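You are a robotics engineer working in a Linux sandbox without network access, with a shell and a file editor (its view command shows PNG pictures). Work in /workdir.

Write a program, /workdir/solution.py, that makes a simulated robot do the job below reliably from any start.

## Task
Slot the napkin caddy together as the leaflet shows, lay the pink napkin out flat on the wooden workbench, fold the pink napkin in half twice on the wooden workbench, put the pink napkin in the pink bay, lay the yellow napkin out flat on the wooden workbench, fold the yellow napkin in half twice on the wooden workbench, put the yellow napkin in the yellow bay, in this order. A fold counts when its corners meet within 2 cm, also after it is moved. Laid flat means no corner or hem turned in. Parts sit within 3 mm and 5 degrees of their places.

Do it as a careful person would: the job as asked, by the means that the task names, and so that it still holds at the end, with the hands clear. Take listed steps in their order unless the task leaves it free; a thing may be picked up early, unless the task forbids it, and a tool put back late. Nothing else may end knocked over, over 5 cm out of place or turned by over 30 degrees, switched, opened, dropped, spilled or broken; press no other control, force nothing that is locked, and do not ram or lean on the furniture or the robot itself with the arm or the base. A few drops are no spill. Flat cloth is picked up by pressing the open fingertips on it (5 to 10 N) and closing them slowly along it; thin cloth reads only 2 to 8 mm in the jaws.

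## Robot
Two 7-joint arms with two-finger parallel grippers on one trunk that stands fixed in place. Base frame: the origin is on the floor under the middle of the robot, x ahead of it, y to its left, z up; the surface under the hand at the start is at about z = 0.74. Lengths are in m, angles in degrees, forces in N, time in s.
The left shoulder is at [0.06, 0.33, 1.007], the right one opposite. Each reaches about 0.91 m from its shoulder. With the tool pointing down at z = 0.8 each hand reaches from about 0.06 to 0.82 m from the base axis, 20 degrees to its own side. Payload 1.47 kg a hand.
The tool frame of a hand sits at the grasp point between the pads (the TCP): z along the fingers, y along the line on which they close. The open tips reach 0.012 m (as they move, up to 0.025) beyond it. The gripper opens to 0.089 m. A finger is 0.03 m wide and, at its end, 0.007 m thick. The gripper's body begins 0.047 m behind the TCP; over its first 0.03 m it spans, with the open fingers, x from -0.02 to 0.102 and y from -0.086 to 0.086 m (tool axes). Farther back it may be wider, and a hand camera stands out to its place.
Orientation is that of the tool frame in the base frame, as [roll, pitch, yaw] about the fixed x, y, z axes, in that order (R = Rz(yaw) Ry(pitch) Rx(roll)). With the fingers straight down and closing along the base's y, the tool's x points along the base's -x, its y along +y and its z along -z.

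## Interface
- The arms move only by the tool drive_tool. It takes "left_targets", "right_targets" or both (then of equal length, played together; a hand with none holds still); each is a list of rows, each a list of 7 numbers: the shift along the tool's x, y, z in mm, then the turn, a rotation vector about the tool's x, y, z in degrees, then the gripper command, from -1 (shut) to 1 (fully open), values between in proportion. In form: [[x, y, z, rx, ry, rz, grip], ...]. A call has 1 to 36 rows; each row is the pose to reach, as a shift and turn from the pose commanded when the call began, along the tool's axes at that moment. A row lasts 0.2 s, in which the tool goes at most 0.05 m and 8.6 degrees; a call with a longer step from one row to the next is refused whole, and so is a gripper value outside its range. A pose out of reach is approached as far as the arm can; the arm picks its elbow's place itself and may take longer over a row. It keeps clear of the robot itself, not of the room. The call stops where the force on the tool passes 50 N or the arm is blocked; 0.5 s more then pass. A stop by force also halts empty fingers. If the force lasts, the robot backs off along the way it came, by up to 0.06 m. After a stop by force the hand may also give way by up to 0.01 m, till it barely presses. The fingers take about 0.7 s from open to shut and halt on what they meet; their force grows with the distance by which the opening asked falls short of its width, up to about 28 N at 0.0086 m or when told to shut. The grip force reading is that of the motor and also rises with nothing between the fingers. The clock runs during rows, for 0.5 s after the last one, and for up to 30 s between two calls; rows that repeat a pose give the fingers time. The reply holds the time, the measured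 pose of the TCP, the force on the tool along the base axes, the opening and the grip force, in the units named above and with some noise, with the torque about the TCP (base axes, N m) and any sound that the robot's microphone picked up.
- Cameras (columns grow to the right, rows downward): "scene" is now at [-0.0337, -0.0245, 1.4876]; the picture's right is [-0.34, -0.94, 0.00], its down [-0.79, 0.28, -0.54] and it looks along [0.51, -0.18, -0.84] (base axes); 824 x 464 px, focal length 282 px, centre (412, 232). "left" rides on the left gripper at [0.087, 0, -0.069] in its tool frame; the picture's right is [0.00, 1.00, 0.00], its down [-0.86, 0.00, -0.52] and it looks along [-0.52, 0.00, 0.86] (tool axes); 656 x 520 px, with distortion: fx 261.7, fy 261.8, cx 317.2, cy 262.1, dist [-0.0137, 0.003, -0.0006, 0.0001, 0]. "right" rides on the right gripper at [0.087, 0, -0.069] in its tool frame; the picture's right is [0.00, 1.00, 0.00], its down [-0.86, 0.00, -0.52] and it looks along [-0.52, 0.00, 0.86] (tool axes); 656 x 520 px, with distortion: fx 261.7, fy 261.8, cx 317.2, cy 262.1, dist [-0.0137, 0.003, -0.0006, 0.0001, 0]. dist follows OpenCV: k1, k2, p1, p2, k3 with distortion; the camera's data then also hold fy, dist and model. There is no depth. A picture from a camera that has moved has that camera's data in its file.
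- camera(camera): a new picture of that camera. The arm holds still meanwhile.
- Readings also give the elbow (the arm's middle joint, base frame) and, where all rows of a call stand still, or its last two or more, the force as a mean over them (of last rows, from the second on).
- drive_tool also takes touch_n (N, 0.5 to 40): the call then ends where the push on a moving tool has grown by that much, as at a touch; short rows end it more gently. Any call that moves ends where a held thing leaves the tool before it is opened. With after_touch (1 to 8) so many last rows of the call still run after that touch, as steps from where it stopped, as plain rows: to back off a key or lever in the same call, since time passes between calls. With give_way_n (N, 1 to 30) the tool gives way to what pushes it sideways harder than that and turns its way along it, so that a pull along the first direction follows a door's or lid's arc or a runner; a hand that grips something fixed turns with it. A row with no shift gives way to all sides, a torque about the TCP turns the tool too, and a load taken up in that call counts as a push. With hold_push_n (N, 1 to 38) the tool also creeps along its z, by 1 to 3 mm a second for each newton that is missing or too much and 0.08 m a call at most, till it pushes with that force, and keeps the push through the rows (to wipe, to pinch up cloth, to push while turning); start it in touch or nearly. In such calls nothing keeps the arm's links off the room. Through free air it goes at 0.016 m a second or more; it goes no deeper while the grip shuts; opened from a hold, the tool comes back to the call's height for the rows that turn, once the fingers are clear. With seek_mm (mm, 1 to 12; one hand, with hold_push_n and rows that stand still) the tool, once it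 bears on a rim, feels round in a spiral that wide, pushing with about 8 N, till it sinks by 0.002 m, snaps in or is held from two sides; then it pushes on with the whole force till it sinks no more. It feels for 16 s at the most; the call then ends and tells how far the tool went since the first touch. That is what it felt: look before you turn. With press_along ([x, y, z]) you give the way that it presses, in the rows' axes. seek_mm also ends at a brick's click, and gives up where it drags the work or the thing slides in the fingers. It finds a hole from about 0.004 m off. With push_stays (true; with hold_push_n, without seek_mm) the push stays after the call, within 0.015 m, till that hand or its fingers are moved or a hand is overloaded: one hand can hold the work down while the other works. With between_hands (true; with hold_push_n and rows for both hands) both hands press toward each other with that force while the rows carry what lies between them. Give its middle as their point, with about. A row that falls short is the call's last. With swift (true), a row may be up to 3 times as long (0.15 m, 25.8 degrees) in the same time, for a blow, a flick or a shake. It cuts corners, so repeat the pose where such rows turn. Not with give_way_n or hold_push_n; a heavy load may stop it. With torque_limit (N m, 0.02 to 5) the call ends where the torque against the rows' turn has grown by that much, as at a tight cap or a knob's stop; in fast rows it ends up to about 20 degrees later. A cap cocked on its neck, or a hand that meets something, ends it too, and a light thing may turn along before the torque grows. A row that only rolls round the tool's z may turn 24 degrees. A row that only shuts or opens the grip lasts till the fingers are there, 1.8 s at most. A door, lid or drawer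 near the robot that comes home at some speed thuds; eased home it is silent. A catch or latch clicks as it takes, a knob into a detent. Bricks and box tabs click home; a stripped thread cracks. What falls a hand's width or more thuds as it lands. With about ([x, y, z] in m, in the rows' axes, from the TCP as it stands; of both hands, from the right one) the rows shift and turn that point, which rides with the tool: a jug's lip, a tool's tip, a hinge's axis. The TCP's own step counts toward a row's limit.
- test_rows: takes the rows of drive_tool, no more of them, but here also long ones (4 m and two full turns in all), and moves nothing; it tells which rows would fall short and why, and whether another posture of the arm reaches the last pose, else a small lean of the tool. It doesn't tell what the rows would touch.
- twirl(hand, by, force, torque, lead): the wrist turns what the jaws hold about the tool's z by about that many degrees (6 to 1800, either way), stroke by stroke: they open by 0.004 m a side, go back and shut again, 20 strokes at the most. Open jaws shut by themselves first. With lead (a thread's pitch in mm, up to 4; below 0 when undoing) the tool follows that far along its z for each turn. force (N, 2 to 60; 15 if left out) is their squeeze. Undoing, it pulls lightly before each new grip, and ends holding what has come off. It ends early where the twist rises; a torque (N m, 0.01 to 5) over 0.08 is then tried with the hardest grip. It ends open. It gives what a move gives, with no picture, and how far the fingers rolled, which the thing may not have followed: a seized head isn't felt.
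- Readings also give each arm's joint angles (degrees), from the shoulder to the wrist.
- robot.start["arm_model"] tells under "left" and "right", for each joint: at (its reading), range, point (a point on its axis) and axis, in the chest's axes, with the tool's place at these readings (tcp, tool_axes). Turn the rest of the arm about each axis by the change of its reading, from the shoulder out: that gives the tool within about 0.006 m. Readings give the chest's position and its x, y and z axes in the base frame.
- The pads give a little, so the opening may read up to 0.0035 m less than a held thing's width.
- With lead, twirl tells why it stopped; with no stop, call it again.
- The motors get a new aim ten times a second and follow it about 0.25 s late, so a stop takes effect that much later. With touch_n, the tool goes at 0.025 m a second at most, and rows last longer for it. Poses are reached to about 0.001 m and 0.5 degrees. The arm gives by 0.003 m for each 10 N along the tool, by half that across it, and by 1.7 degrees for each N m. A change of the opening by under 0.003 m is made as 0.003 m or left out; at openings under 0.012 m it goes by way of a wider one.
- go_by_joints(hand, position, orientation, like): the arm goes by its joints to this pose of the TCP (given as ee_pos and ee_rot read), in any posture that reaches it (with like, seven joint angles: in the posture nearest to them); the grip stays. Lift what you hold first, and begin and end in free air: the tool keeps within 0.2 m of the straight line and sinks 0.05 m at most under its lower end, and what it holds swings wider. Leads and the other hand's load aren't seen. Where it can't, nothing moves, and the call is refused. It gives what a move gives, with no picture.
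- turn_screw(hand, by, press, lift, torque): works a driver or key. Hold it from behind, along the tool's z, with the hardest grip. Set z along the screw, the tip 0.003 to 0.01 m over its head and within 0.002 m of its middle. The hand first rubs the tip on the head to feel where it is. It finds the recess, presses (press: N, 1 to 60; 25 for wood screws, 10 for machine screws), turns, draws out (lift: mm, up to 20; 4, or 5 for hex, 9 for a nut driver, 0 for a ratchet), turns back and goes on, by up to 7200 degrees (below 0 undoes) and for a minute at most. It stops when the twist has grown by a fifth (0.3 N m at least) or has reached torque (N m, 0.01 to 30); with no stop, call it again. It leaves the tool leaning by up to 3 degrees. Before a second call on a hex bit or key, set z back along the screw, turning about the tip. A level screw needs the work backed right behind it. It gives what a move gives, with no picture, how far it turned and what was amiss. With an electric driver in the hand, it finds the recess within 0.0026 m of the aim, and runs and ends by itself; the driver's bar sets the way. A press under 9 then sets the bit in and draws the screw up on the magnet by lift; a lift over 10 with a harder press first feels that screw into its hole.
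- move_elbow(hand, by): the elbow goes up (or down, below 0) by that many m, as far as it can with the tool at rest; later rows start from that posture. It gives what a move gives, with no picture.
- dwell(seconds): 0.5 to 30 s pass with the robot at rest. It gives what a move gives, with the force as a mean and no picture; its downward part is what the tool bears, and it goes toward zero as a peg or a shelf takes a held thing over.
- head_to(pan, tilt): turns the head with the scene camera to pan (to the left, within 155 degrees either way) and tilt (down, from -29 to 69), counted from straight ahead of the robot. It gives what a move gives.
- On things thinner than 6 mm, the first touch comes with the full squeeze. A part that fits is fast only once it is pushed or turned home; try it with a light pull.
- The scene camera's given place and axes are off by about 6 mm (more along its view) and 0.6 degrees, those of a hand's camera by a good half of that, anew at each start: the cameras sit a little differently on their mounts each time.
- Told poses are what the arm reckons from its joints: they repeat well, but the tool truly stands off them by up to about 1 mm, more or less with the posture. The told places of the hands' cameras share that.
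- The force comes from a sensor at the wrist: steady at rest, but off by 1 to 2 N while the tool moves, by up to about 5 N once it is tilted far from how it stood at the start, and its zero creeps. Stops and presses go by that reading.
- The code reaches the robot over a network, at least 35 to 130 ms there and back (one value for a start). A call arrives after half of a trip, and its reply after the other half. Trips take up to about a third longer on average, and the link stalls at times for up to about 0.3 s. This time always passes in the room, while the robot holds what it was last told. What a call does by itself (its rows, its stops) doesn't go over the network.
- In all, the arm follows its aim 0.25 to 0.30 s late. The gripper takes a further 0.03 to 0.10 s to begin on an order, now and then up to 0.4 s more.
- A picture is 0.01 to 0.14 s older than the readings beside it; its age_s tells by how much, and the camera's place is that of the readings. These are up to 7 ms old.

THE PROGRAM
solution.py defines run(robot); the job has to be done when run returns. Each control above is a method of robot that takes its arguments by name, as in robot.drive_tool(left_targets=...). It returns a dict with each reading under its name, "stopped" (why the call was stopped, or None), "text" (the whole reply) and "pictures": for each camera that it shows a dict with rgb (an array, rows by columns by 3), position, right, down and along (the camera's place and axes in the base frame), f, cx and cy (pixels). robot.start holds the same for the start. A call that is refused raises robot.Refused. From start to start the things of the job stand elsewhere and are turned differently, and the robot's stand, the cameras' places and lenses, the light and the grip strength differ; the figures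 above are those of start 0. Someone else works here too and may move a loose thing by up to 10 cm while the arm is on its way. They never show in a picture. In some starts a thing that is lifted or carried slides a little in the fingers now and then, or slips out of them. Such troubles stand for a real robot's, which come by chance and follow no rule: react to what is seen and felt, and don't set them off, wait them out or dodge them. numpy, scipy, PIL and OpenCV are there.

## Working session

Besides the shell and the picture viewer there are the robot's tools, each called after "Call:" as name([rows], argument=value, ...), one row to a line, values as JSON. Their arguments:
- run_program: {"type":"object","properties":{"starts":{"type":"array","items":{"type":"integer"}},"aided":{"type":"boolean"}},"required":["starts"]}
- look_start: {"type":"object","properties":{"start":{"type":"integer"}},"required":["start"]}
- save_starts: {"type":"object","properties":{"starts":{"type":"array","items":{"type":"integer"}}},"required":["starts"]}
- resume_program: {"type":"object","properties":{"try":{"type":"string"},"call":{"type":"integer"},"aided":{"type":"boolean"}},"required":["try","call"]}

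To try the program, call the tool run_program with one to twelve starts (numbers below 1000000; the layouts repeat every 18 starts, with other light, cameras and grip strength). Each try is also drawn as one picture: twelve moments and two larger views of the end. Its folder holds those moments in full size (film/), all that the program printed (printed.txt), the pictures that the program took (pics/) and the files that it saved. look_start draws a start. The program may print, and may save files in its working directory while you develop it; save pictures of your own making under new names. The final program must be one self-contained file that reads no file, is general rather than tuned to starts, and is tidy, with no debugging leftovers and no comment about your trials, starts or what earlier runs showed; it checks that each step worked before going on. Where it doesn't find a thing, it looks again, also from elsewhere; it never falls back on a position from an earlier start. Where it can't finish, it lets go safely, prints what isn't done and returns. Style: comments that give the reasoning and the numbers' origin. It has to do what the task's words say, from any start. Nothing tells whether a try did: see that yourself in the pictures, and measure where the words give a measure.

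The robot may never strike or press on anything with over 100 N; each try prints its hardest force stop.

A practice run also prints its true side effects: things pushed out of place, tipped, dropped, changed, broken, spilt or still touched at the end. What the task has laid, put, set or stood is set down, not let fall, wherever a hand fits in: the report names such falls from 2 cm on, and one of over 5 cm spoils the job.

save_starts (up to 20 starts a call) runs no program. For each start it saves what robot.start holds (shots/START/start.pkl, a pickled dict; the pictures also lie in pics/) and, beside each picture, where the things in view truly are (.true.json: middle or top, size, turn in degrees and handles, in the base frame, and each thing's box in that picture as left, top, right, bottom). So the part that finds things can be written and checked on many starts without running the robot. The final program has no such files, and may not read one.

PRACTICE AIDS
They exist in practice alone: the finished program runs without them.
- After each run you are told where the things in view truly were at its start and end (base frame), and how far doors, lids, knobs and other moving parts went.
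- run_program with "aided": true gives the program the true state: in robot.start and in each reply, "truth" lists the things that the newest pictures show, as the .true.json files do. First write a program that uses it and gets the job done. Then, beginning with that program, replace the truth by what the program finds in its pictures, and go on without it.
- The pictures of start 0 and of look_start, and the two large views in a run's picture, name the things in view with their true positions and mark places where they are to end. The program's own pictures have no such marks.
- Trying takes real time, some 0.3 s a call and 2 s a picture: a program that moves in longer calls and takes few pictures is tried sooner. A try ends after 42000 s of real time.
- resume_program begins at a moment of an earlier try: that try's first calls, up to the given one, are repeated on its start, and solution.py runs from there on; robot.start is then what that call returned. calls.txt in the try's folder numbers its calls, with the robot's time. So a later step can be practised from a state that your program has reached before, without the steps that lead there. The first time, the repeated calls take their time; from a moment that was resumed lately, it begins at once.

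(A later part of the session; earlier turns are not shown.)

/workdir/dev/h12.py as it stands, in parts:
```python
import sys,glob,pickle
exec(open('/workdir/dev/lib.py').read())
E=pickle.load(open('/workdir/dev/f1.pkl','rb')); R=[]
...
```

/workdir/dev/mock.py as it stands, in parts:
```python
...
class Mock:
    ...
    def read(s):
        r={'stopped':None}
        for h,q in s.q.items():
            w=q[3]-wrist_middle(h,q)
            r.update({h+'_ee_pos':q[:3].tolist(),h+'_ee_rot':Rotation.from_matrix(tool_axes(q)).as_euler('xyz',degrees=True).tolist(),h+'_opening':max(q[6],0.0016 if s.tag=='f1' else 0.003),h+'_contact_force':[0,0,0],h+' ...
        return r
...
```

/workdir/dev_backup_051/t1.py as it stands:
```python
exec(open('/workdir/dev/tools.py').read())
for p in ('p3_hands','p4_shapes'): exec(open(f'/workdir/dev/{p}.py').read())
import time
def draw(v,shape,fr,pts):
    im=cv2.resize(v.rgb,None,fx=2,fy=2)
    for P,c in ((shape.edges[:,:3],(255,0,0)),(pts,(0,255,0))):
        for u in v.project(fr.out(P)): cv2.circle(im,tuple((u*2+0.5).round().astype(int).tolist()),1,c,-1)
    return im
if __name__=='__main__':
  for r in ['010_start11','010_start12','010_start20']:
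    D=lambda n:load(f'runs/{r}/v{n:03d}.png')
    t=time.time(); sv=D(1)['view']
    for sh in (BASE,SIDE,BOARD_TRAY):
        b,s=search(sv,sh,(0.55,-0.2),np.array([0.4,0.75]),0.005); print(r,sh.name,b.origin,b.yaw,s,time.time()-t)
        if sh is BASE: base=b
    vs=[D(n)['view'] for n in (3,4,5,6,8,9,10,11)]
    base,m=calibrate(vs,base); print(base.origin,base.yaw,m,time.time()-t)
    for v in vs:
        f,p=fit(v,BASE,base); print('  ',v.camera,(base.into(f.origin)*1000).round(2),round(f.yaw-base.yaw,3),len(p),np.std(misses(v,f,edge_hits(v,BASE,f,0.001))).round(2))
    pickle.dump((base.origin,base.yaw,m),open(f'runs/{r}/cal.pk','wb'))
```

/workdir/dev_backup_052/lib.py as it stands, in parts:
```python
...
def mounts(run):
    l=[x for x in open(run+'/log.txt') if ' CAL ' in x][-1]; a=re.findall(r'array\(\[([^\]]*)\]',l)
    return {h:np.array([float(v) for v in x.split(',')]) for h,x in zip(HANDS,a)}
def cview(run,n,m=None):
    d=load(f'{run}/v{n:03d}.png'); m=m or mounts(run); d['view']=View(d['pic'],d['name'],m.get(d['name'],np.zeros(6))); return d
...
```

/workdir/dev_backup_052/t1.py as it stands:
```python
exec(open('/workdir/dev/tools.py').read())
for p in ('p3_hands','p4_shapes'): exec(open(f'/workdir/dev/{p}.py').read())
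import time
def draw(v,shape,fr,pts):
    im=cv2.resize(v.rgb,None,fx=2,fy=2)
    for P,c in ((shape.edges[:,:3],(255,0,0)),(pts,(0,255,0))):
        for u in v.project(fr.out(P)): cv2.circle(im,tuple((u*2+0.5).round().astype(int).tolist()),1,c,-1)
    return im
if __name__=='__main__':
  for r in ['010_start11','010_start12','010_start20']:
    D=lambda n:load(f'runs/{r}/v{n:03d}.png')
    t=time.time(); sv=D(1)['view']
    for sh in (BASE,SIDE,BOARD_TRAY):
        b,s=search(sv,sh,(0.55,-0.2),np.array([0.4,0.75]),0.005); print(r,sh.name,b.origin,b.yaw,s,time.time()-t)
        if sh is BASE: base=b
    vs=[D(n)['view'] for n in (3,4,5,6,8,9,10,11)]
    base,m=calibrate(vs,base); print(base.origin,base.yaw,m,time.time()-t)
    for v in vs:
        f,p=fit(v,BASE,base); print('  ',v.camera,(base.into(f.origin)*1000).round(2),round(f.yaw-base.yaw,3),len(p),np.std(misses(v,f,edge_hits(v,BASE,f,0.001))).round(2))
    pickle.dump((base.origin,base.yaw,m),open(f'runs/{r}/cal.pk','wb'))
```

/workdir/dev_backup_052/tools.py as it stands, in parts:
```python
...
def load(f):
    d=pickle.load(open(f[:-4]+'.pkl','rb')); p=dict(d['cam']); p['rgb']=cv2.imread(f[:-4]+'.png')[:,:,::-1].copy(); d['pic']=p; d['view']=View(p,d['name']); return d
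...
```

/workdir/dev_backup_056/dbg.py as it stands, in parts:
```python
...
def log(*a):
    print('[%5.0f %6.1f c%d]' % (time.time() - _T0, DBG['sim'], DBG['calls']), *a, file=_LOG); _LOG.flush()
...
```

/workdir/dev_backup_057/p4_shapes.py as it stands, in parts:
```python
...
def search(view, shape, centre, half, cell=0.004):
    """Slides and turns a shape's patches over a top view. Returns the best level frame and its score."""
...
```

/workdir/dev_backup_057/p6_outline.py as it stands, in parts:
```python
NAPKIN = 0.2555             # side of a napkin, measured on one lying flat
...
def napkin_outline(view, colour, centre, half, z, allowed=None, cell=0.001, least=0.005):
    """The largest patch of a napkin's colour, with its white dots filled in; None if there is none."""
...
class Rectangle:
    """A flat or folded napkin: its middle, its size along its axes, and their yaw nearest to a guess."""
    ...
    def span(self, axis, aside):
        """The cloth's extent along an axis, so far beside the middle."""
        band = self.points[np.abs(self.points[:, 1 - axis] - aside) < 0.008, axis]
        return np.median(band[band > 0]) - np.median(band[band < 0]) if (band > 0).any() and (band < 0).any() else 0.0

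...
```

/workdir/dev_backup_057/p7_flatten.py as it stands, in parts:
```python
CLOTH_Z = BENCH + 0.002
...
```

```bash
cd /workdir; cat dev/lib.py | head -60; cat > dev/h13.py <<'EOF'
import sys,glob,pickle,ast
exec(open('/workdir/dev/lib.py').read())
# states before and after each first ironing pass
rows=[]
for run in sorted(sum((glob.glob(a) for a in sys.argv[1:]),[])):
    pic=0; last=None; ironed=0; col='pink'; n=0; first=False
    for l in open(run+'/log.txt'):
        if ' pic v' in l: pic=int(l.split('pic v')[1][:3])
        if '] SPACE' in l:
            n+=1; col='pink' if n==1 else 'yellow'
        if '] IRON' in l: ironed+=1
        m=re.search(r'STATE seen area ([\d.]+) open (\w+).* d \[[^\]]*\] (\[\[.*\]\])',l)
        if m:
            cur=(pic,np.array(ast.literal_eval(m.group(3))),m.group(2),float(m.group(1)))
            if ironed>=7 and last: rows.append((run,col,last,cur))
            ironed=0; last=cur
out=[]
for run,col,a,b in rows:
    far=np.argsort(-a[1][:,0]); o=sorted(far[:2],key=lambda i:-a[1][i,1])+sorted(far[2:],key=lambda i:-a[1][i,1])
    s=''
    for st in (a,b):
        c=st[1][o]; mid=c[:,:2].mean(0)
        v=cview(run,st[0])['view']; ol=napkin_outline(v,col,mid,0.3,CLOTH_Z,lambda t:np.abs(t.grid-mid).max(2)<0.17); r=Rectangle(ol,0)
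        d=[round(1000*(np.linalg.norm((c[i]-c[j])[:2])-0.2545)) for i,j in ((0,1),(2,3),(0,2),(1,3))]
        sp=[round(1000*(r.span(ax,x)-NAPKIN)) for ax,x in ((1,.11),(1,-.11),(0,.11),(0,-.11))]
        short=np.round(1000*(r.size.sum()/2-np.abs(r.tips).sum(1))).astype(int)
        s+=' | %s z %s d %s sp %s sh %s'%(st[2][0],' '.join('%2d'%round(1000*z-740) for z in c[:,2]),' '.join('%3d'%x for x in d),' '.join('%3d'%x for x in sp),' '.join('%2d'%x for x in short))
    print(run[5:8],run[-3:],'%3d'%a[0],s)
EOF
python3 dev/h13.py 'runs/057_start*'
```

```text
__name__='x'; exec(open('/workdir/dev/t1.py').read()); log=lambda *a:None; state=peek=log
import os
for p in ('p5_assembly','p6_outline','p7_flatten','p8_fold'):
    if os.path.exists(f'/workdir/dev/{p}.py'): exec(open(f'/workdir/dev/{p}.py').read())
class W: pass
def mounts(run):
    l=[x for x in open(run+'/log.txt') if ' CAL ' in x][-1]; a=re.findall(r'array\(\[([^\]]*)\]',l)
    return {h:np.array([float(v) for v in x.split(',')]) for h,x in zip(HANDS,a)}
def cview(run,n,m=None):
    d=load(f'{run}/v{n:03d}.png'); m=m or mounts(run); d['view']=View(d['pic'],d['name'],m.get(d['name'],np.zeros(6))); return d
LEFT=[.308,.408,.558,.558,.408,.408,.408,.458,.458,.458,.458,.408,.258,.508,.458,.408,.458,.458]
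X0=[.25,.25,.25,.3,.25,.25,.25,.25,.2,.2,.2,.2,.2,.25,.3,.25,.2,.2]
057 144  21  | 0 z 16 13  9 11 d  -5 -10 -23 -18 sp -22  -7 -14 -10 sh  8  4  4  7 | 0 z  9  9  6 10 d  -5  -7  -4  -6 sp  -7  -6  -4  -2 sh -2  0  4  5
057 144  24  | 0 z  9  1  1  1 d -13   0  -1  -1 sp  -5   0 -12  -6 sh -4  2  3  3 | 0 z  3  1  1  1 d  -4   0  -2  -1 sp  -5   0  -5  -2 sh  0  5  4  2
057 144  27  | 0 z 12 12  5  8 d   3   0 -14 -18 sp   0  -1 -12 -10 sh  0  0  1  1 | 0 z 11 10  5  7 d  -2  -3  -5  -4 sp  -3  -3  -5  -1 sh -2 -3  0  2
057 144  30  | 0 z 12  3  1  1 d -10   3  -4  -4 sp  -4   4 -13  -7 sh -4 -1  2  3 | 0 z  6  1  1  1 d  -4   3  -4   0 sp  -4   3  -6  -2 sh  2  4  2  2
057 144  33  | 0 z 13 12  5  8 d   3  -1 -16 -18 sp   1   0 -13 -10 sh -1 -1  2  0 | 0 z 11  9  4  6 d   0   1  -8  -3 sp  -2   0  -6   0 sh -3 -5  1  1
057 144  34  | 0 z 11  9  4  6 d   0   1  -8  -3 sp  -2   0  -6   0 sh -3 -5  1  1 | 0 z 11  9  4  6 d   1  -1 -13  -3 sp   0   0 -12   0 sh  4 -2  2  2
057 144  37  | 0 z  9 13  1  1 d  -3   4  -5 -15 sp  -2   4 -13 -12 sh -5  0  2  3 | 0 z  3 10  1  1 d  -2   3  -2  -5 sp  -2   3  -3  -3 sh  1  0  3  2
057 144  40  | 0 z 12 12  8  1 d   3  -1 -19 -19 sp   1   2 -14 -13 sh  0 -1  5  4 | 0 z 11 10  4  1 d   1   1  -4  -5 sp  -1   1  -4  -2 sh -2 -4  1  4
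057 144  43  | 0 z 10 12  1  1 d  -3   5  -4 -15 sp  -3   6 -13 -12 sh -5  0  1  2 | 0 z  4 10  1  1 d  -3   4  -2  -3 sp  -3   4  -4  -3 sh  0 -1  1  1
057 145  25  | 0 z  4 14  1 15 d -13  -4  -4 -14 sp -12  -2  -6 -10 sh  0 12  6 -1 | 0 z  3 11  1 12 d  -9  -4  -3  -6 sp -11  -3  -5  -4 sh -1  7  8 -3
057 145  29  | 0 z 13 15  1  1 d  -5  -1 -14  -8 sp  -9  -2 -11 -10 sh  8 -6  0  6 | 0 z 11  1  1  1 d  -4  -4  -4  -3 sp  -5  -5  -3  -3 sh  6  2  1  7
057 145  38  | 0 z 10  1 10  2 d -13  -4 -31  -1 sp -21  -3 -65 -13 sh  3 15  7 -3 | 0 z  1  1 10  2 d -14  -4 -15   1 sp -16  -3 -13 -10 sh  4  7  5 -2
057 145  39  | 0 z  1  1 10  2 d -14  -4 -15   1 sp -16  -3 -13 -10 sh  4  7  5 -2 | 0 z  1  1 10  2 d -30  -2 -10   1 sp -23  -2 -45 -32 sh  6 11  3 -3
057 145  43  | 0 z  1 14  9 12 d  -5  -1   1 -11 sp  -8  -1  -2  -4 sh  4 -2  0  2 | 0 z  1  5  7 11 d  -6  -2  -1  -3 sp  -8  -2  -3  -1 sh  7 -2  2  4
057 145  46  | 0 z 12  1  1  1 d  -7   0 -19   2 sp   0  -2 -12  -4 sh  2  2  5  1 | 0 z 11  1  1  1 d  -1   0  -5   0 sp  -1  -2  -4  -1 sh -2  4  7 -1
057 145  57  | 0 z  1 12  1  1 d  -7 -11   0 -17 sp -19  -4  -4 -15 sh -3 14  5  8 | 0 z  1  9  2  1 d  -8  -6  -1  -7 sp  -7  -4  -3  -5 sh -2  9  4  4
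057 146  21  | 0 z 12 14  1  1 d  -1   1  -7 -10 sp  -7  -2  -2  -8 sh -1  6  5  5 | 0 z  3 10  1  1 d  -3   1  -2  -6 sp  -5  -2  -2  -4 sh  3  6  6  6
057 146  31  | 0 z 13  9  1  1 d  -3   0 -18  -6 sp  -1  -1 -14  -6 sh  3 -8  3  9 | 0 z 10  1  1  1 d  -3   0  -7  -4 sp  -4   0  -6  -3 sh  2  3  4  6
057 146  46  | 0 z  3 10  7 10 d -13  -7 -15 -16 sp  -8  -1  -8  -4 sh  3 13  7  3 | 0 z  1 11  5  7 d  -8  -5  -9  -8 sp  -7   0  -6  -3 sh  4  8  7  3
057 146  51  | 0 z  5 13  8  1 d -11   1 -10 -13 sp  -3   0 -11 -11 sh  4  2  5  2 | 0 z  3 10  6  1 d  -8   0  -4  -3 sp  -5  -1  -4  -3 sh  5  0  3  2
057 147  33  | 0 z 12 10  1  6 d  -5  -4 -19  -9 sp  -3   0 -15  -9 sh  8  1  7  2 | 0 z 11  6  1  3 d  -3  -4  -5  -1 sp  -4  -2  -3  -1 sh  2  1  9  2
057 147  42  | 0 z 12 12 12 21 d -14 -27 -23 -38 sp  -6 -25 -15 -30 sh 14 13 10 36 | 0 z 11  8 10 12 d  -5  -9 -11 -10 sp  -4  -3  -3  -3 sh  5  3  6  9
057 147  48  | 0 z  2  3  0  1 d -13  -1   0 -12 sp -12   0  -1 -15 sh  0 16  2  8 | 0 z  1  2  1  1 d  -8   1  -3  -5 sp  -6   0  -3  -6 sh  3  8  4 10
057 147  54  | 0 z 13 12  1  1 d  -9  -1 -15 -13 sp  -6  -1 -10  -9 sh 12 10  1  6 | 0 z 11  7  1  1 d  -3  -3  -9  -6 sp  -2  -2  -5  -3 sh  6  2  4  6
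057 147  60  | 0 z 12 12  1  1 d -13   1  -5 -10 sp  -9   1  -5  -9 sh  2  3  1  6 | 0 z  5  8  1  1 d -10  -1  -4  -7 sp -10  -2  -3  -6 sh  3  4  5  9
057 147  66  | 0 z 13 13  1  1 d  -6  -1 -16 -12 sp  -6  -1 -12  -6 sh 14 10  4  4 | 0 z 11 11  1  1 d  -3  -3  -5  -6 sp  -4  -3  -2  -1 sh  5  2  5  7
057 148  21  | 0 z 13  9  1 15 d  -2 -24 -16 -22 sp  -1 -15 -10 -19 sh  3 -5  5 18 | 0 z 11  1  1 16 d  -2 -13  -6 -11 sp  -3  -8  -3  -7 sh  1  1  6 12
057 148  24  | 0 z 13  1  1  4 d  -6   3 -15   0 sp  -5   4 -10  -2 sh  9  7  4 -2 | 0 z 13  1  1  3 d  -9   1  -9  -1 sp  -8   1  -6  -3 sh  2  7  4 -1
057 148  27  | 0 z 12 13  1 15 d   3  -7 -17 -16 sp   1  -2 -12 -11 sh  2 -1  4  5 | 0 z 11  8  1 15 d   3  -8  -9  -5 sp  -1  -2  -6  -2 sh  1 -2  3  7
057 148  30  | 0 z 13  1  1  1 d  -7   5 -17   0 sp  -5   5 -12  -3 sh  9  5  1  1 | 0 z 12  1  1  1 d  -9   5  -7   1 sp  -8   3  -4  -1 sh  3  6  2  1
057 148  33  | 0 z 12 13  1 10 d   4  -4 -17 -14 sp   1   0 -12 -12 sh  2 -1  3  4 | 0 z 11  8  1 10 d   1  -4  -8  -3 sp  -3   0  -6  -3 sh  2 -2  4  4
057 148  36  | 0 z 12  5  1  1 d  -8   4 -18  -6 sp  -4   3 -13  -9 sh  2  9  3  2 | 0 z 12  1  1  1 d  -5   3  -6  -3 sp  -6   2  -5  -2 sh -1  6  3  0
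057 148  39  | 0 z 12 13  1 11 d   3  -3 -16 -11 sp   0   1 -11 -11 sh  1 -1  1  3 | 0 z 11  7  1 11 d   0  -4  -7  -3 sp  -3  -1  -6  -3 sh -1 -4  1  4
057 148  42  | 0 z 12  6  1  1 d  -9   4 -18  -5 sp  -3   5 -13  -9 sh  1  9  1  1 | 0 z 12  1  1  1 d  -8   2  -7   0 sp  -8   2  -4  -1 sh -1  6  1  0
057 148  45  | 0 z 12 13  1 10 d   4  -3 -17 -12 sp   1   0 -11 -11 sh  0 -1  3  3 | 0 z 11  8  1 10 d   1  -4  -8  -4 sp  -3   0  -6  -4 sh  1 -1  2  4
057 149  23  | 0 z  1 14 10  2 d -17  -1 -18 -15 sp  -7  -2 -14 -11 sh 17  7  1  4 | 0 z  1 11  7  2 d -19   1 -14  -5 sp  -6   0  -7  -3 sh 16 -1 -1  4
057 149  27  | 0 z  4 13  8  1 d  -7 -10  -9 -16 sp  -4   0   0  -9 sh -1 17 13  1 | 0 z  4 11 12  1 d  -3  -4  -5  -6 sp  -5  -2  -2  -4 sh  1  4  7  1
057 149  31  | 0 z  6 13  1  1 d -24   1 -11 -18 sp -14   0 -13 -12 sh 19  6  4  8 | 0 z  1 12  1  1 d -20   1 -13  -7 sp  -7  -1  -3  -4 sh 14  1  4  7
057 149  35  | 0 z 12 12  8  1 d   1 -12 -26 -19 sp   1  -2 -11 -13 sh  2  5 14  2 | 0 z 11 12  9  1 d  -3  -5  -8  -6 sp  -4  -2  -2  -5 sh  1  6  6  2
057 149  43  | 0 z 12  9 15  1 d  -8 -13 -26 -15 sp  -9  -5 -19  -9 sh 13 -6  2 12 | 0 z  2  6  6  1 d  -8  -8  -5  -9 sp  -8  -5  -4  -8 sh  7 -5 -1 10
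057 149  44  | 0 z  2  6  6  1 d  -8  -8  -5  -9 sp  -8  -5  -4  -8 sh  7 -5 -1 10 | 0 z  2  7  6  1 d  -7  -6  -5  -7 sp  -7  -3  -4  -6 sh  7 -3 -1 11
057 149  47  | 0 z  4  9  6  1 d -12  -1   0 -13 sp  -1  -2   0  -5 sh -2 15  5  2 | 0 z  3 11  6  1 d  -4  -2  -3  -7 sp  -3  -3  -3  -5 sh  1  8  6  1
057 150  22  | 0 z 23 12  1  1 d -14  -7 -17 -21 sp -37  -3 -26 -14 sh  9 10  3  5 | 0 z 12 10  1  3 d  -8  -5  -2  -6 sp  -9  -3  -2  -4 sh -1  3  3  3
057 150  25  | 0 z 12  9  1  1 d -10  -1 -15 -12 sp  -1  -4 -10  -7 sh  2  3  4  4 | 0 z 11  9  1  1 d  -9   1  -5  -5 sp  -8  -2  -2  -5 sh  1  5  3  4
057 150  28  | 0 z 13 12  1  1 d   2   0 -14 -18 sp   0   1 -11 -11 sh  1  2  3  4 | 0 z 11 11  1  1 d   0   0  -6  -6 sp  -2   0  -4  -3 sh -2  1  3  4
057 150  52  | 0 z 13 18  2 12 d -26 -14 -18 -35 sp -32 -25 -14 -32 sh -6 30 23  6 | 0 z  5 12  1  8 d -14  -5  -4  -9 sp -11  -2  -7  -6 sh -4 11 11  3
057 151  23  | 0 z 12  3  1 10 d -10  -7 -17  -6 sp  -7  -2 -11  -7 sh 10 13  7  3 | 0 z 12  2  1  6 d  -5  -2  -6  -4 sp  -5  -1  -1  -1 sh  5  7  3  2
057 151  26  | 0 z 14  7  1  9 d -13   0 -15  -6 sp  -4   1  -8  -3 sh 14  0  3  3 | 0 z 13  1  1  4 d  -5   0  -5  -5 sp  -5   1  -3  -4 sh  4  5  3  4
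057 151  36  | 0 z  1  9  8  1 d  -4  -6 -10  -5 sp   0  -1  -8  -5 sh 12  0  1 11 | 0 z  1  8  5  1 d  -6  -5  -3  -5 sp  -2  -2  -6  -5 sh  7  2  0  9
057 151  39  | 0 z 13 13 12  1 d  -5  -2 -11 -17 sp  -1   0  -9  -9 sh -2  6  4  5 | 0 z  6 12 10  1 d  -4  -1  -9  -6 sp  -3   0  -5  -1 sh  2  4  5  5
057 151  47  | 0 z  6 12 11  1 d  -9  -4 -10 -20 sp  -2  -1  -6 -13 sh  2  0  7  5 | 0 z  2 12 11  1 d  -6  -4  -6 -12 sp  -4   0  -1  -7 sh  5  0  4  5
057 152  23  | 0 z  1 11  1 10 d  -8   3  -1 -26 sp  -7  -1  -4 -15 sh -3  8  3  2 | 0 z  1 13  1  7 d  -5   1  -1  -9 sp  -7  -1  -3  -4 sh  3  6  5 -1
057 152  28  | 0 z 13  6  6  1 d  -1   2 -16  -6 sp  -4   2 -12  -9 sh  4 -6 -1  4 | 0 z 12  1  5  1 d  -1   1  -5  -1 sp  -4   0  -2  -2 sh  3  1 -1  5
057 152  33  | 0 z  6 13  1  8 d  -2   2  -3 -21 sp  -5   0  -5 -16 sh -7  5  0  0 | 0 z  1 13  1  6 d  -2   4  -2  -8 sp  -5   2  -4  -5 sh  2  4  2 -2
057 152  45  | 0 z  8 11  1  7 d -12  -1  -5  -9 sp -73 -103  -9 -12 sh  4 -5 -3 -3 | 0 z  7  1  1  7 d  -5  -1  -1  -4 sp  -5  -1  -3  -5 sh  4  4 -1 -1
057 152  50  | 0 z 13  6  1  5 d  -9   2 -15  -6 sp  -1   2 -10 -11 sh  5  4  2 -4 | 0 z 11  3  1  4 d  -4   1  -7   1 sp  -1   0  -3   1 sh -2  1  6 -2
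057 153  24  | 0 z 17 13  1  8 d  -5  -3 -13 -19 sp  -6   1  -9 -16 sh -5  6  4  3 | 0 z  6 11  1  6 d  -5  -3  -3  -6 sp  -8   0  -3  -5 sh -3  3  5  2
057 153  32  | 0 z  6 13  7  1 d  -7   2  -3 -15 sp  -3  -1  -1 -11 sh  2  7  1  4 | 0 z  7  9  6  2 d  -7   1  -4  -5 sp  -5  -2  -2  -4 sh  3  0  3  3
057 153  35  | 0 z  1 12  1  1 d  -4  -1   2 -10 sp  -5  -1  -1  -9 sh  3  7  6  2 | 0 z  1  6  1  1 d  -5  -2  -2  -5 sp  -6  -1  -4  -6 sh  5  1  6  4
057 153  39  | 0 z 12 13  8  2 d   1  -3 -14 -16 sp   1  -3 -10 -15 sh  3  4  3  7 | 0 z 10  9  7  2 d  -1  -2  -6  -5 sp  -4  -3  -2  -6 sh -1  1  4  4
057 153  50  | 0 z 20 13 11  5 d -21 -11 -33 -22 sp -18  -8 -21 -17 sh 25  9  9 15 | 0 z  9 11  9  5 d  -6  -3  -7  -6 sp  -6  -2  -3  -3 sh  3 -1  5  3
057 153  59  | 0 z 10 11 13 19 d -19 -17 -11 -24 sp  -6 -11  -9 -16 sh 17 -2 -4 25 | 0 z  6  5  8 12 d  -9  -7  -3  -8 sp  -8  -3  -5  -3 sh  9  1 -2  8
057 154  23  | 0 z 13 15  1 12 d -13 -16 -17 -27 sp  -4 -17 -15 -18 sh  5 13 12 14 | 0 z 11  9  1 10 d  -5  -8  -5  -7 sp  -4  -5  -2  -2 sh  0  5  8  5
057 154  31  | 0 z  5  1  1 11 d  -5  -7  -4  -6 sp  -5  -2  -4  -5 sh -2  2  7 10 | 0 z  3  1  1 10 d  -3 -10  -6  -5 sp  -6  -4  -7  -5 sh  2  3  7 10
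057 154  35  | 0 z 12  8  4  3 d -12   0 -21  -9 sp -10  -4 -13  -3 sh 13 13  3  4 | 0 z 12  8  4  3 d  -5   0  -6  -4 sp  -4  -4  -3  -3 sh  2  8  4  3
057 154  38  | 0 z 17  2  1  1 d  -6  -1 -20  -2 sp  -9   3 -14  -2 sh 21  0  3  8 | 0 z  7  2  1  1 d  -5   0  -4  -1 sp  -7   1  -3  -4 sh  4  2  3  7
057 154  42  | 0 z 11 10  9  1 d   1  -3 -24 -20 sp   1  -4 -13 -13 sh  0  3  8  1 | 0 z 12 13  6  1 d   1   0  -9 -10 sp  -1  -3  -4  -5 sh -1  4  6  2
057 154  50  | 0 z 19 13  2  1 d  -5  -3 -12  -9 sp  -4  -3  -5  -9 sh -4  4  6  3 | 0 z  9  9  2  1 d  -7  -2  -4  -3 sp  -6  -4  -3  -2 sh -1  3  7  3
057 155  23  | 0 z 13 12  1  1 d   1   1 -17  -3 sp  -1  -2 -11  -5 sh  9 -2  6  3 | 0 z 13  6  1  1 d  -3   0  -8   1 sp  -4  -3  -4  -1 sh  4  1  5  4
057 155  31  | 0 z  4  1  1  5 d   0   1   1   3 sp  -1   1  -1   0 sh -1  2  4  2 | 0 z  2  1  1  4 d  -4   1  -1   1 sp  -5  -1  -3  -2 sh  2  2  5  3
057 155  35  | 1 z 13  1  1  1 d  -1   1 -13   2 sp  -2  -1  -9  -3 sh 11  3  3  5 | 0 z 10  1  1  1 d  -4  -1  -4   1 sp  -5  -3  -2  -3 sh  2  5  5  5
057 155  38  | 0 z 16 12  1 13 d  -8   1 -22 -22 sp  -3   0 -13 -16 sh 15  3  4  8 | 0 z  8 10  1  9 d  -4   1  -2  -6 sp  -3   0  -1  -4 sh  0  1  3  5
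057 155  43  | 0 z 13  1  8  1 d  -3  -7 -17   1 sp  -2   2  -8  -2 sh  8  5  8  6 | 0 z 11  1  8  1 d  -7  -2  -8   1 sp  -6   0  -4  -3 sh  3  8  4  4
057 155  47  | 0 z 12 12  1  1 d  -1  -3 -21 -15 sp  -1  -1 -12 -12 sh  6  0  5  7 | 0 z  6 10  1  1 d  -3  -2  -5  -3 sp  -4   0  -2  -3 sh  1 -3  3  7
057 155  52  | 0 z 11 15 12  1 d  -5 -12 -23 -21 sp  -3  -2 -14 -12 sh  0 12  7  5 | 0 z 10  9  9  1 d  -1  -5  -6  -6 sp  -3   0  -4  -4 sh -3  2  3  5
```

```bash
cd /workdir; python3 dev/h6.py runs/056_start* runs/055_start* runs/054_start* 2>/dev/null | grep -E '\] F[+-](7|8|9|10|11)[0-9]\(' | cut -c1-330; ls runs | cut -c1-3 | uniq -c | tail -8
```

```text
      i O S-12(19,23) F+52(23,30) [12 12 1 17] [12 13 1 17] i [11 5 1 12] [11 5 1 12] S+0(15,15) [13 7 1 14] F-88(19,23) [12 11 8 1] [12 11 6 1] i [11 10 3 1] OK
121 O S-8(23,23) F+48(23,21) [15 18 10 3] [14 18 10 3] i [10 15 7 3] [10 15 7 3] S+3(16,91) [13 10 7 3] F+91(23,21) [12 11 1 1] i [11 7 1 1] OK
      1 050
     10 051
     12 052
      1 053
     12 054
      1 055
     12 056
     12 057
```

```bash
cd /workdir; python3 dev/h6.py runs/056_start* runs/054_start* runs/052_start* 2>/dev/null | tr '\n' ' ' | sed 's/  */ /g' | grep -oE '(\[[0-9 ]+\] )?[FSO][^ ]* F[+-](6|7|8|9|10|11)[0-9]\([0-9,]*\) [^F]{0,70}' | cut -c1-130; echo; python3 dev/h6.py runs/056_start* runs/054_start* runs/052_start* 2>/dev/null | tr '\n' ' ' | sed 's/  */ /g' | grep -oE '\[[0-9 ]+\] F[+-](6|7|8|9|10|11)[0-9]\([0-9,]*\) [^F]{0,70}' | cut -c1-130; python3 dev/h8.py 'runs/056_start*' | cut -c1-140
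```

```text
S+41(17,23) F-67(20,20) [12 11 1 8] i [11 13 1 7] OK O S+27(20,20) 
S-17(15,27) F-64(19,23) [8 13 11 1] i [1 11 9 1] [1 11 9 1] S+3(19,15) [3 11 12 1] S-2(23,15) 
S-18(19,19) F+63(19,24) [12 12 1 9] [12 12 1 9] i [8 15 1 6] OK O S-10(19,19) 
S-8(60,20) F+74(20,20) [13 10 1 25] i [11 15 1 12] OK O S-20(20,20) 

[13 7 1 14] F-88(19,23) [12 11 8 1] [12 11 6 1] i [11 10 3 1] OK i O 
[13 10 7 3] F+91(23,21) [12 11 1 1] i [11 7 1 1] OK S-4(21,31) O S+10(23,83) 
[8 9 5 12] F+96(20,72) [9 15 2 1] i [4 9 2 1] OK 111 S-3(19,29) O S-18(19,19) 
[12 17 6 1] F+96(15,24) [2 9 1 1] [1 10 -4 -8] i [2 1 -3 -8] i [1 1 -3 -8] [1 1 -3 -8] S-0(20,
[1 1 1 1] F+91(20,20) [13 8 12 12] [13 7 12 12] i [13 1 10 12] [13 1 10 12] [13 1 10 12] S+2
[6 21 1 16] F+90(20,15) [1 1 13 3] [1 1 11 2] i [1 1 5 0] OK S+0(20,20) 
056 132 p 45 z 9 6 0 0 lip [14, 14] f1 [2, 13] sh [10, 9] [7, 6] F 25 32 f2 14 bay 13 30 
056 132 y 67 z 9 9 3 0 lip [14, 14] f1 [5, 2] sh [10, 10] [8, 8] F 22 32 f2 16 bay 9 5 
056 133 p 49 z 12 12 0 0 lip [15, 15] f1 [2, 8] sh [11, 10] [5, 4] F 25 35 f2 26 bay 12 5 
056 133 y 75 z 10 9 0 0 lip [15, 15] f1 [3, 5] sh [11, 11] [7, 6] F 25 32 f2 16 bay 14 30 
056 134 p 63 z 11 13 14 0 lip [16, 16] f1 [5, 2] sh [6, 6] [7, 7] F 24 36 f2 17 bay 17 5 
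056 134 y 86 z 10 9 0 0 lip [16, 16] f1 [3, 7] sh [5, 5] [5, 4] F 24 32 f2 14 bay 15 30 
056 135 p 53 z 9 0 0 3 lip [15, 0] [15, 15] f1 [22, 22] sh [9, 9] [19, 12] F 22 f2 40 bay -  the second fold 
056 135 p 75 z 12 5 0 0 lip [15, 15] f1 [16, 16] sh [8, 8] [6, 6] F 22 f2 32 bay -  the second fold 
056 136 p 45 z 10 0 3 2 lip [16, 0] [16, 16] f1 [5, 38] sh [8, 8] [64, 62] F 19 36 f2 35 bay 40 30 
056 136 y 67 z 8 10 5 4 lip [16, 16] f1 [21, 3] sh [18, 14] [7, 6] F f2 - bay -  the first fold o
056 136 y 89 z 9 4 0 4 lip [16, 16] f1 [9, 10] sh [10, 10] [6, 6] F 24 32 f2 17 bay 13 5 
056 138 p 62 z 0 10 0 1 lip [0, 17] [20, 17] f1 [28, 14] sh [15, 8] [6, 6] F f2 - bay -  the first fold o
056 138 p 68 z 5 16 8 0 lip [17, 17] f1 [6, 8] sh [7, 7] [7, 7] F 20 32 f2 17 bay 13 30 
056 138 y 90 z 10 12 0 6 lip [17, 17] f1 [14, 10] sh [10, 9] [10, 10] F 23 f2 23 bay -  the second fold 
056 138 y 114 z 11 2 1 0 lip [17, 17] f1 [17, 14] sh [13, 12] [7, 6] F 20 f2 28 bay -  the second fold 
056 139 p 44 z 0 10 0 2 lip [16, 16] f1 [9, 2] sh [9, 7] [8, 7] F 20 32 f2 16 bay 9 5 
056 139 y 79 z 6 0 9 9 lip [16, 16] f1 [10, 12] sh [13, 13] [14, 14] F 20 32 f2 21 bay 17 30 
056 140 p 47 z 5 9 0 3 lip [16, 16] f1 [7, 9] sh [11, 10] [8, 8] F 24 32 f2 18 bay 10 30 
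056 140 y 69 z 10 9 3 7 lip [16, 16] f1 [6, 3] sh [9, 9] [8, 8] F 24 32 f2 18 bay 10 5 
056 142 p 72 z 10 3 8 0 lip [16, 0] [16, 19] f1 [8, 23] sh [10, 9] [31, 17] F 100 92 24 f2 25 bay -  the second fold 
056 142 p 97 z 0 11 0 0 lip [19, 16] f1 [23, 6] sh [18, 12] [8, 8] F f2 - bay -  the first fold o
056 143 p 46 z 11 0 9 2 lip [16, 20] f1 [14, 31] sh [9, 8] [9, 8] F f2 - bay -  the first fold o
056 143 p 57 z 9 14 3 0 lip [16, 16] f1 [8, 6] sh [13, 11] [5, 5] F 20 36 f2 12 bay 13 30 
```

```bash
cd /workdir; grep -h "TP up" runs/056_start*/log.txt | cut -d']' -f2; python3 - <<'EOF'
import pickle,numpy as np
E=pickle.load(open('/workdir/dev/f1.pkl','rb'))
for e in E:
    if 'bay' in e and 'f2' in e:
        f=e['f2']; b=e['bay'][e['order']]
        print(e['run'][-3:],e['col'][0],'bench A,B,C-D',*[np.round(1000*(f[i]-f[3])).astype(int) for i in (0,1,2)],'| bay',*[np.round(1000*(b[i]-b[3])).astype(int) for i in (0,1,2)], e.get('crimp'))
EOF
```

```text
 TP upright v55 right D -39,34,9 BAC -22,-29,3 -11,-34,-3 -11,-38,4 sp 40
 TP up v59 right D -60,-51,120 BAC -4,-2,2 7,-7,-1 4,-1,2 sp 13
 TP upright v77 right D -56,16,12 BAC -2,-5,-1 8,-17,-5 9,-26,0 sp 28
 TP up v81 right D -57,-51,120 BAC -1,-2,0 7,-6,0 6,-4,1 sp 9
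 TP upright v59 right D -60,10,6 BAC 5,-12,2 15,-24,2 18,-32,9 sp 38
 TP up v63 right D -57,-56,114 BAC 7,-2,5 9,-4,6 -1,0,7 sp 12
 TP upright v85 right D -49,26,10 BAC -10,-18,-1 -1,-28,-2 -1,-35,2 sp 35
 TP up v89 right D -56,-49,108 BAC -2,-4,10 7,-6,11 1,-4,13 sp 14
 TP upright v73 right D -52,9,12 BAC -4,-4,2 6,-22,-1 6,-18,11 sp 23
 TP up v77 right D -49,-43,110 BAC -3,-3,2 3,-12,11 -1,-4,14 sp 17
 TP upright v96 right D -51,12,16 BAC -9,-7,-5 -1,-17,-10 -4,-18,-9 sp 21
 TP up v100 right D -55,-44,115 BAC -7,-9,3 1,-14,4 -2,-14,4 sp 15
 TP upright v55 right D -54,15,11 BAC 25,-15,24 7,-31,2 7,-38,4 sp 39
 TP up v59 right D -53,-54,113 BAC 25,21,13 1,-4,7 -8,-1,8 sp 40
 TP upright v99 right D -60,-4,14 BAC 5,-7,-5 11,-9,-5 16,-13,-5 sp 21
 TP up v103 right D -60,-51,114 BAC 4,-9,5 6,-10,5 8,-10,5 sp 13
 TP upright v78 right D -52,18,4 BAC -8,-8,9 1,-23,3 7,-39,11 sp 41
 TP up v82 right D -55,-58,113 BAC -3,5,0 6,-3,4 -2,7,8 sp 13
 TP upright v54 right D -52,23,10 BAC -7,-10,2 2,-20,0 7,-41,3 sp 42
 TP up v58 right D -54,-48,115 BAC -2,-1,4 5,-4,6 -1,-2,8 sp 9
 TP upright v89 right D -62,-2,14 BAC 7,-5,7 6,-10,-6 10,-6,-7 sp 14
 TP up v93 right D -62,-50,118 BAC 10,6,6 6,-10,1 9,-11,2 sp 17
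 TP upright v57 right D -50,4,8 BAC -6,4,-1 5,-11,-2 7,-18,1 sp 26
 TP up v61 right D -45,-53,116 BAC -8,-1,-1 -5,-3,4 -8,-1,6 sp 10
 TP upright v79 right D -50,9,9 BAC -4,1,1 6,-8,-2 4,-10,0 sp 14
 TP up v83 right D -52,-55,118 BAC -3,1,1 6,-3,1 3,-1,2 sp 10
 TP upright v67 right D -53,11,12 BAC -4,-6,-1 2,-12,3 2,-22,1 sp 22
 TP up v71 right D -50,-50,111 BAC -3,-5,5 -2,-2,9 -7,-5,10 sp 13
132 p bench A,B,C-D [ 9 -5  6] [-2  2  7] [10  0 10] | bay [-7 -7 -1] [ 4 -1 -2] [-4 -1 -2] 30
132 y bench A,B,C-D [10 -7  2] [ 0 -1  1] [14 -6  3] | bay [ 7  6 -2] [-1  2 -1] [ 6  4 -2] 5
133 p bench A,B,C-D [10  2  8] [7 0 3] [17  5 19] | bay [-9 -2 -7] [-7 -1 -5] [ 1  2 -7] 5
133 y bench A,B,C-D [11  0  6] [3 0 4] [11  0 11] | bay [  7   3 -12] [ -2   1 -11] [  1   0 -14] 30
134 p bench A,B,C-D [ 7 -4  6] [-2  1  0] [14  4  4] | bay [ -4  -8 -14] [ 3 -3 -3] [  1   0 -14] 5
134 y bench A,B,C-D [  3 -12   3] [-5 -6  0] [  2 -13   4] | bay [ 2 12 -8] [-6  8 -5] [-1 12 -8] 30
136 p bench A,B,C-D [19 -2 11] [28 21  0] [11  1 14] | bay [-1 -2 -8] [-25  24  -7] [ 8  1 -8] 30
136 y bench A,B,C-D [11 -7  2] [ 5 -7  3] [14 -5  8] | bay [ 6  8 -7] [ 4  7 -7] [ 8  8 -7] 5
138 p bench A,B,C-D [ 9 -1  3] [-5  6  0] [11  7  6] | bay [-6 -1 -5] [4 4 1] [ 4  8 -6] 30
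139 p bench A,B,C-D [12 -6  4] [ 1 -1  2] [12 -5 10] | bay [-5 -2 -7] [ 2  0 -4] [ 1  0 -8] 5
139 y bench A,B,C-D [11 -8  5] [12  5  4] [19 -9  1] | bay [ 6  9 -4] [10 -7 -4] [ 9 10 -5] 30
140 p bench A,B,C-D [ 7 -2  6] [-7  1  4] [ 7 -1 15] | bay [ 5 -2 -5] [ 8 -1  1] [ 8  1 -6] 30
140 y bench A,B,C-D [12 -4  2] [-2  0  0] [15 -4  5] | bay [ 6  3 -2] [-3 -1 -1] [ 3  0 -2] 5
143 p bench A,B,C-D [ 4  0 10] [-2 -2  5] [ 7 -5  8] | bay [ 2  0 -9] [ 3 -3 -6] [  7  -2 -11] 30
```

```bash
cd /workdir; grep -h -B1 "NOTE shade " runs/05[67]_start*/log.txt | grep -v '^--' | cut -d']' -f2- | sed -E 's/RECT \[[^]]*\] //; s/far.*//' | paste - - | tr -s ' ' | cut -c1-150; grep -h -B1 "NOTE shade1" runs/057_start*/log.txt | grep -v '^--' | cut -d']' -f2- | sed -E 's/RECT \[[^]]*\] //; s/far.*//' | paste - - | tr -s ' ' | cut -c1-150
```

```text
 1.4 [131.3 129. ] [5.5 4.2 1.9 0.9] 3.4 3.9 spans [131. 133. 129. 131.] 	 NOTE shade 15 True
 0.6 [132.3 128.1] [5.7 3.9 3.7 2.4] 2.0 3.9 spans [132. 132. 128. 130.] 	 NOTE shade 10 True
 -0.2 [133.5 128.3] [1.2 4.3 3.3 0.6] 2.3 2.7 spans [132. 135. 130. 128.] 	 NOTE shade 27 True
 0.9 [132.6 128.3] [0.5 6.6 2.1 1.5] 1.9 3.0 spans [133. 133. 129. 127.] 	 NOTE shade 8 True
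 1.2 [131.2 128.7] [5.4 1.5 3. 2. ] 2.6 2.3 spans [130. 133. 128. 131.] 	 NOTE shade 23 True
 0.5 [131.3 126.6] [5.5 2.2 2.6 3.2] 2.3 3.0 spans [131. 133. 127. 127.] 	 NOTE shade 5 True
 0.9 [131.6 130.2] [11.6 7. 2.5 3.1] 3.5 7.3 spans [130. 137. 130. 127.] 	 NOTE shade 64 True
 1.1 [134.1 129.8] [10.8 1.1 5.4 1.5] 2.3 6.1 spans [133. 137. 130. 127.] 	 NOTE shade 58 True
 0.3 [130.3 129. ] [4.8 4.8 2.5 1.9] 1.3 4.4 spans [131. 129. 129. 129.] 	 NOTE shade 8 True
 0.3 [131.7 129.2] [2.5 7.7 2.6 1.6] 2.2 4.4 spans [131. 134. 129. 129.] 	 NOTE shade 6 True
 0.3 [133.5 127.7] [5.3 6.7 2.4 0.7] 2.5 4.2 spans [132. 137. 130. 127.] 	 NOTE shade 13 True
 0.2 [131.4 128.4] [4.1 7.5 1.9 4.1] 1.7 5.5 spans [132. 133. 131. 127.] 	 NOTE shade 37 True
 1.2 [132. 129.] [9.7 6.4 2.5 3.4] 3.3 6.0 spans [131. 137. 130. 129.] 	 NOTE shade 36 True
 0.2 [134.8 129.6] [7. 1.7 2.9 2.8] 2.1 4.8 spans [133. 137. 128. 131.] 	 NOTE shade 16 True
 0.7 [130.2 130.4] [9.7 1.5 4.1 1.5] 2.8 6.2 spans [130. 132. 131. 130.] 	 NOTE shade 19 True
 -0.7 [133.8 127.7] [2.3 6.1 2.7 0.3] 2.4 3.6 spans [132. 136. 129. 128.] 	 NOTE shade 13 True
 -0.0 [131.9 127.7] [3.4 4.8 4. 1.1] 1.9 3.8 spans [133. 132. 129. 128.] 	 NOTE shade 9 True
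 0.8 [133.7 130.8] [6.5 3.9 6.1 5.2] 2.3 6.1 spans [134. 132. 131. 128.] 	 NOTE shade 53 True
 -1.0 [132. 127.9] [1.6 3.7 2.9 3.1] 2.0 2.8 spans [132. 133. 129. 128.] 	 NOTE shade 9 True
 -0.5 [132.3 129. ] [5.1 7.7 2.1 1.3] 2.3 4.0 spans [132. 133. 129. 128.] 	 NOTE shade 9 True
 0.3 [131.8 130.3] [2.7 7.1 1.2 1.7] 2.0 4.3 spans [131. 132. 131. 129.] 	 NOTE shade 33 True
 0.1 [132.3 128.4] [3.6 3.4 2.5 0.6] 1.0 2.6 spans [131. 133. 128. 129.] 	 NOTE shade 9 True
 -0.1 [131.9 128.4] [4. 5.4 1.8 0.8] 2.1 3.1 spans [132. 132. 129. 128.] 	 NOTE shade 15 True
 1.4 [134.3 129.5] [5.5 3.1 2.5 1.5] 1.6 3.4 spans [132. 136. 130. 131.] 	 NOTE shade 10 True
 -1.9 [131. 128.] [0.5 8.7 2.5 2.1] 3.5 4.6 spans [132. 133. 130. 126.] 	 NOTE shade 21 True
 0.8 [134.9 129.5] [2.7 8.6 1.8 0.6] 2.2 6.1 spans [132. 138. 131. 131.] 	 NOTE shade 14 True
 0.8 [134.7 128.4] [4.3 2.2 2.8 1.1] 1.8 3.2 spans [134. 136. 128. 130.] 	 NOTE shade 19 True
 -0.4 [132. 128.3] [4.7 2.2 2. 1.3] 1.9 3.3 spans [133. 132. 128. 130.] 	 NOTE shade 14 True
 -0.4 [132. 128.4] [3. 5.4 2.2 0.6] 3.1 3.1 spans [133. 134. 129. 128.] 	 NOTE shade 10 True
 1.5 [129.5 128.9] [2.8 1.7 3.8 2.1] 3.1 2.0 spans [133. 129. 129. 128.] 	 NOTE shade 9 True
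 1.3 [132.7 128.6] [4.5 4.5 1.2 0.9] 2.8 4.1 spans [132. 137. 129. 130.] 	 NOTE shade 16 True
 -0.3 [132. 128.5] [3.3 7.3 1.8 0.4] 3.3 4.5 spans [132. 136. 130. 130.] 	 NOTE shade 10 True
 1.1 [133. 128.4] [2.7 6.2 2.9 1.2] 2.9 3.2 spans [132. 134. 130. 129.] 	 NOTE shade 10 True
 -0.0 [131.8 128.9] [5.4 2.5 2.6 1.5] 1.0 3.0 spans [131. 131. 128. 130.] 	 NOTE shade 7 True
 0.1 [133.3 129. ] [1.6 5. 1.4 1.5] 2.8 3.6 spans [131. 137. 128. 130.] 	 NOTE shade 16 True
 0.9 [133.8 129.3] [7.8 1.3 3.1 2.6] 2.8 3.3 spans [131. 135. 129. 131.] 	 NOTE shade 8 True
 0.6 [131. 130.2] [6.9 0.4 3.2 2.6] 3.2 3.5 spans [131. 132. 128. 131.] 	 NOTE shade 10 True
 -0.8 [132.8 127.6] [2.2 3.4 2.9 2.8] 1.5 2.5 spans [132. 132. 128. 127.] 	 NOTE shade 9 True
 1.3 [133.4 128.8] [5.9 2.5 2.7 0.9] 2.7 2.8 spans [132. 137. 129. 131.] 	 NOTE shade 12 True
 1.6 [125.7 255.3] [3.3 2. 2.5 0.2] 2.8 2.3 spans [127. 125. 259. 254.] 	 NOTE shade1 [7, 15] True
 -1.6 [125.6 260.4] [0.8 1.7 1.6 1. ] 4.2 1.4 spans [127. 125. 263. 261.] 	 NOTE shade1 [11, 25] True
 1.5 [127. 258.] [1.8 1.9 3.4 3.9] 4.5 4.0 spans [123. 125. 266. 254.] 	 NOTE shade1 [16, 9] True
 0.2 [126.4 257.1] [2.4 1.3 0.5 3.6] 2.2 2.5 spans [127. 127. 260. 257.] 	 NOTE shade1 [11, 10] True
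 -3.3 [121.8 257.4] [ 1. 5.1 2. 11.3] 6.5 12.9 spans [128. 108. 261. 257.] 	 NOTE shade1 [49, 14] False
 0.0 [126.8 257.9] [3.5 1.7 2.9 0.4] 4.5 2.7 spans [128. 126. 263. 256.] 	 NOTE shade1 [8, 6] True
 -2.6 [127.6 255.7] [2.1 2.6 3.9 0.6] 3.9 5.7 spans [129. 123. 258. 255.] 	 NOTE shade1 [8, 52] True
 -2.8 [128. 255.3] [2.5 2.3 4.4 3.6] 7.1 3.3 spans [126. 127. 262. 253.] 	 NOTE shade1 [8, 42] True
 -1.8 [127.6 255. ] [1.3 2. 2.8 4.3] 5.7 2.8 spans [127. 129. 262. 254.] 	 NOTE shade1 [9, 19] True
 1.3 [126.2 259.7] [0.7 2.9 3. 1.5] 2.5 2.1 spans [127. 126. 262. 259.] 	 NOTE shade1 [12, 14] True
 0.2 [125. 256.6] [1.5 0.6 2.7 0.7] 4.1 1.4 spans [126. 126. 261. 256.] 	 NOTE shade1 [12, 7] True
 -2.6 [126.6 256.7] [2.3 1.6 3.5 1.8] 5.3 3.5 spans [129. 126. 264. 257.] 	 NOTE shade1 [12, 9] True
 -1.1 [127.7 256.8] [3.2 1.8 1.9 1.1] 1.4 2.4 spans [128. 128. 257. 256.] 	 NOTE shade1 [12, 7] True
 -5.2 [127.3 258.6] [2.2 1.3 4.5 5.8] 4.2 4.3 spans [128. 127. 258. 259.] 	 NOTE shade1 [28, 5] True
 -0.4 [124.9 257.9] [2. 1.2 3. 0.1] 5.2 1.8 spans [127. 128. 258. 256.] 	 NOTE shade1 [8, 8] True
 -0.9 [124.4 257.4] [1.2 0.8 1.4 0.3] 5.0 1.1 spans [127. 129. 259. 258.] 	 NOTE shade1 [8, 7] True
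 2.0 [126. 254.9] [1.9 2. 0.6 2.6] 3.3 2.1 spans [127. 124. 259. 256.] 	 NOTE shade1 [10, 7] True
 1.9 [126.7 256.7] [1.2 3.4 3.3 0.2] 4.7 2.0 spans [129. 125. 261. 254.] 	 NOTE shade1 [13, 7] True
 0.0 [126.5 256.9] [1. 0.8 1.7 3.4] 2.2 3.0 spans [127. 128. 257. 258.] 	 NOTE shade1 [9, 6] True
 4.4 [125.9 257.6] [2.5 2. 3. 0.6] 3.6 2.1 spans [127. 126. 262. 256.] 	 NOTE shade1 [13, 8] True
 1.9 [126.7 258.9] [1.2 3.5 2.8 1.3] 3.2 2.7 spans [128. 126. 262. 258.] 	 NOTE shade1 [11, 6] True
 -0.0 [126.6 256.1] [2.7 2.8 2.6 0.7] 2.2 2.1 spans [125. 126. 259. 253.] 	 NOTE shade1 [11, 7] True
 -0.4 [126.7 256. ] [1.3 1.1 1.1 2.5] 4.6 1.9 spans [126. 129. 260. 256.] 	 NOTE shade1 [9, 7] True
 -0.1 [127.9 261.9] [4.6 2.7 3. 4.6] 5.8 6.0 spans [123. 136. 268. 263.] 	 NOTE shade1 [11, 12] False
 1.5 [130.2 260.9] [3.2 3.2 2.6 4.8] 5.9 6.6 spans [124. 139. 268. 258.] 	 NOTE shade1 [11, 14] False
 0.7 [130. 263.2] [16.5 3.5 0.6 1.9] 6.1 10.5 spans [128. 135. 263. 258.] 	 NOTE shade1 [9, 24] False
```

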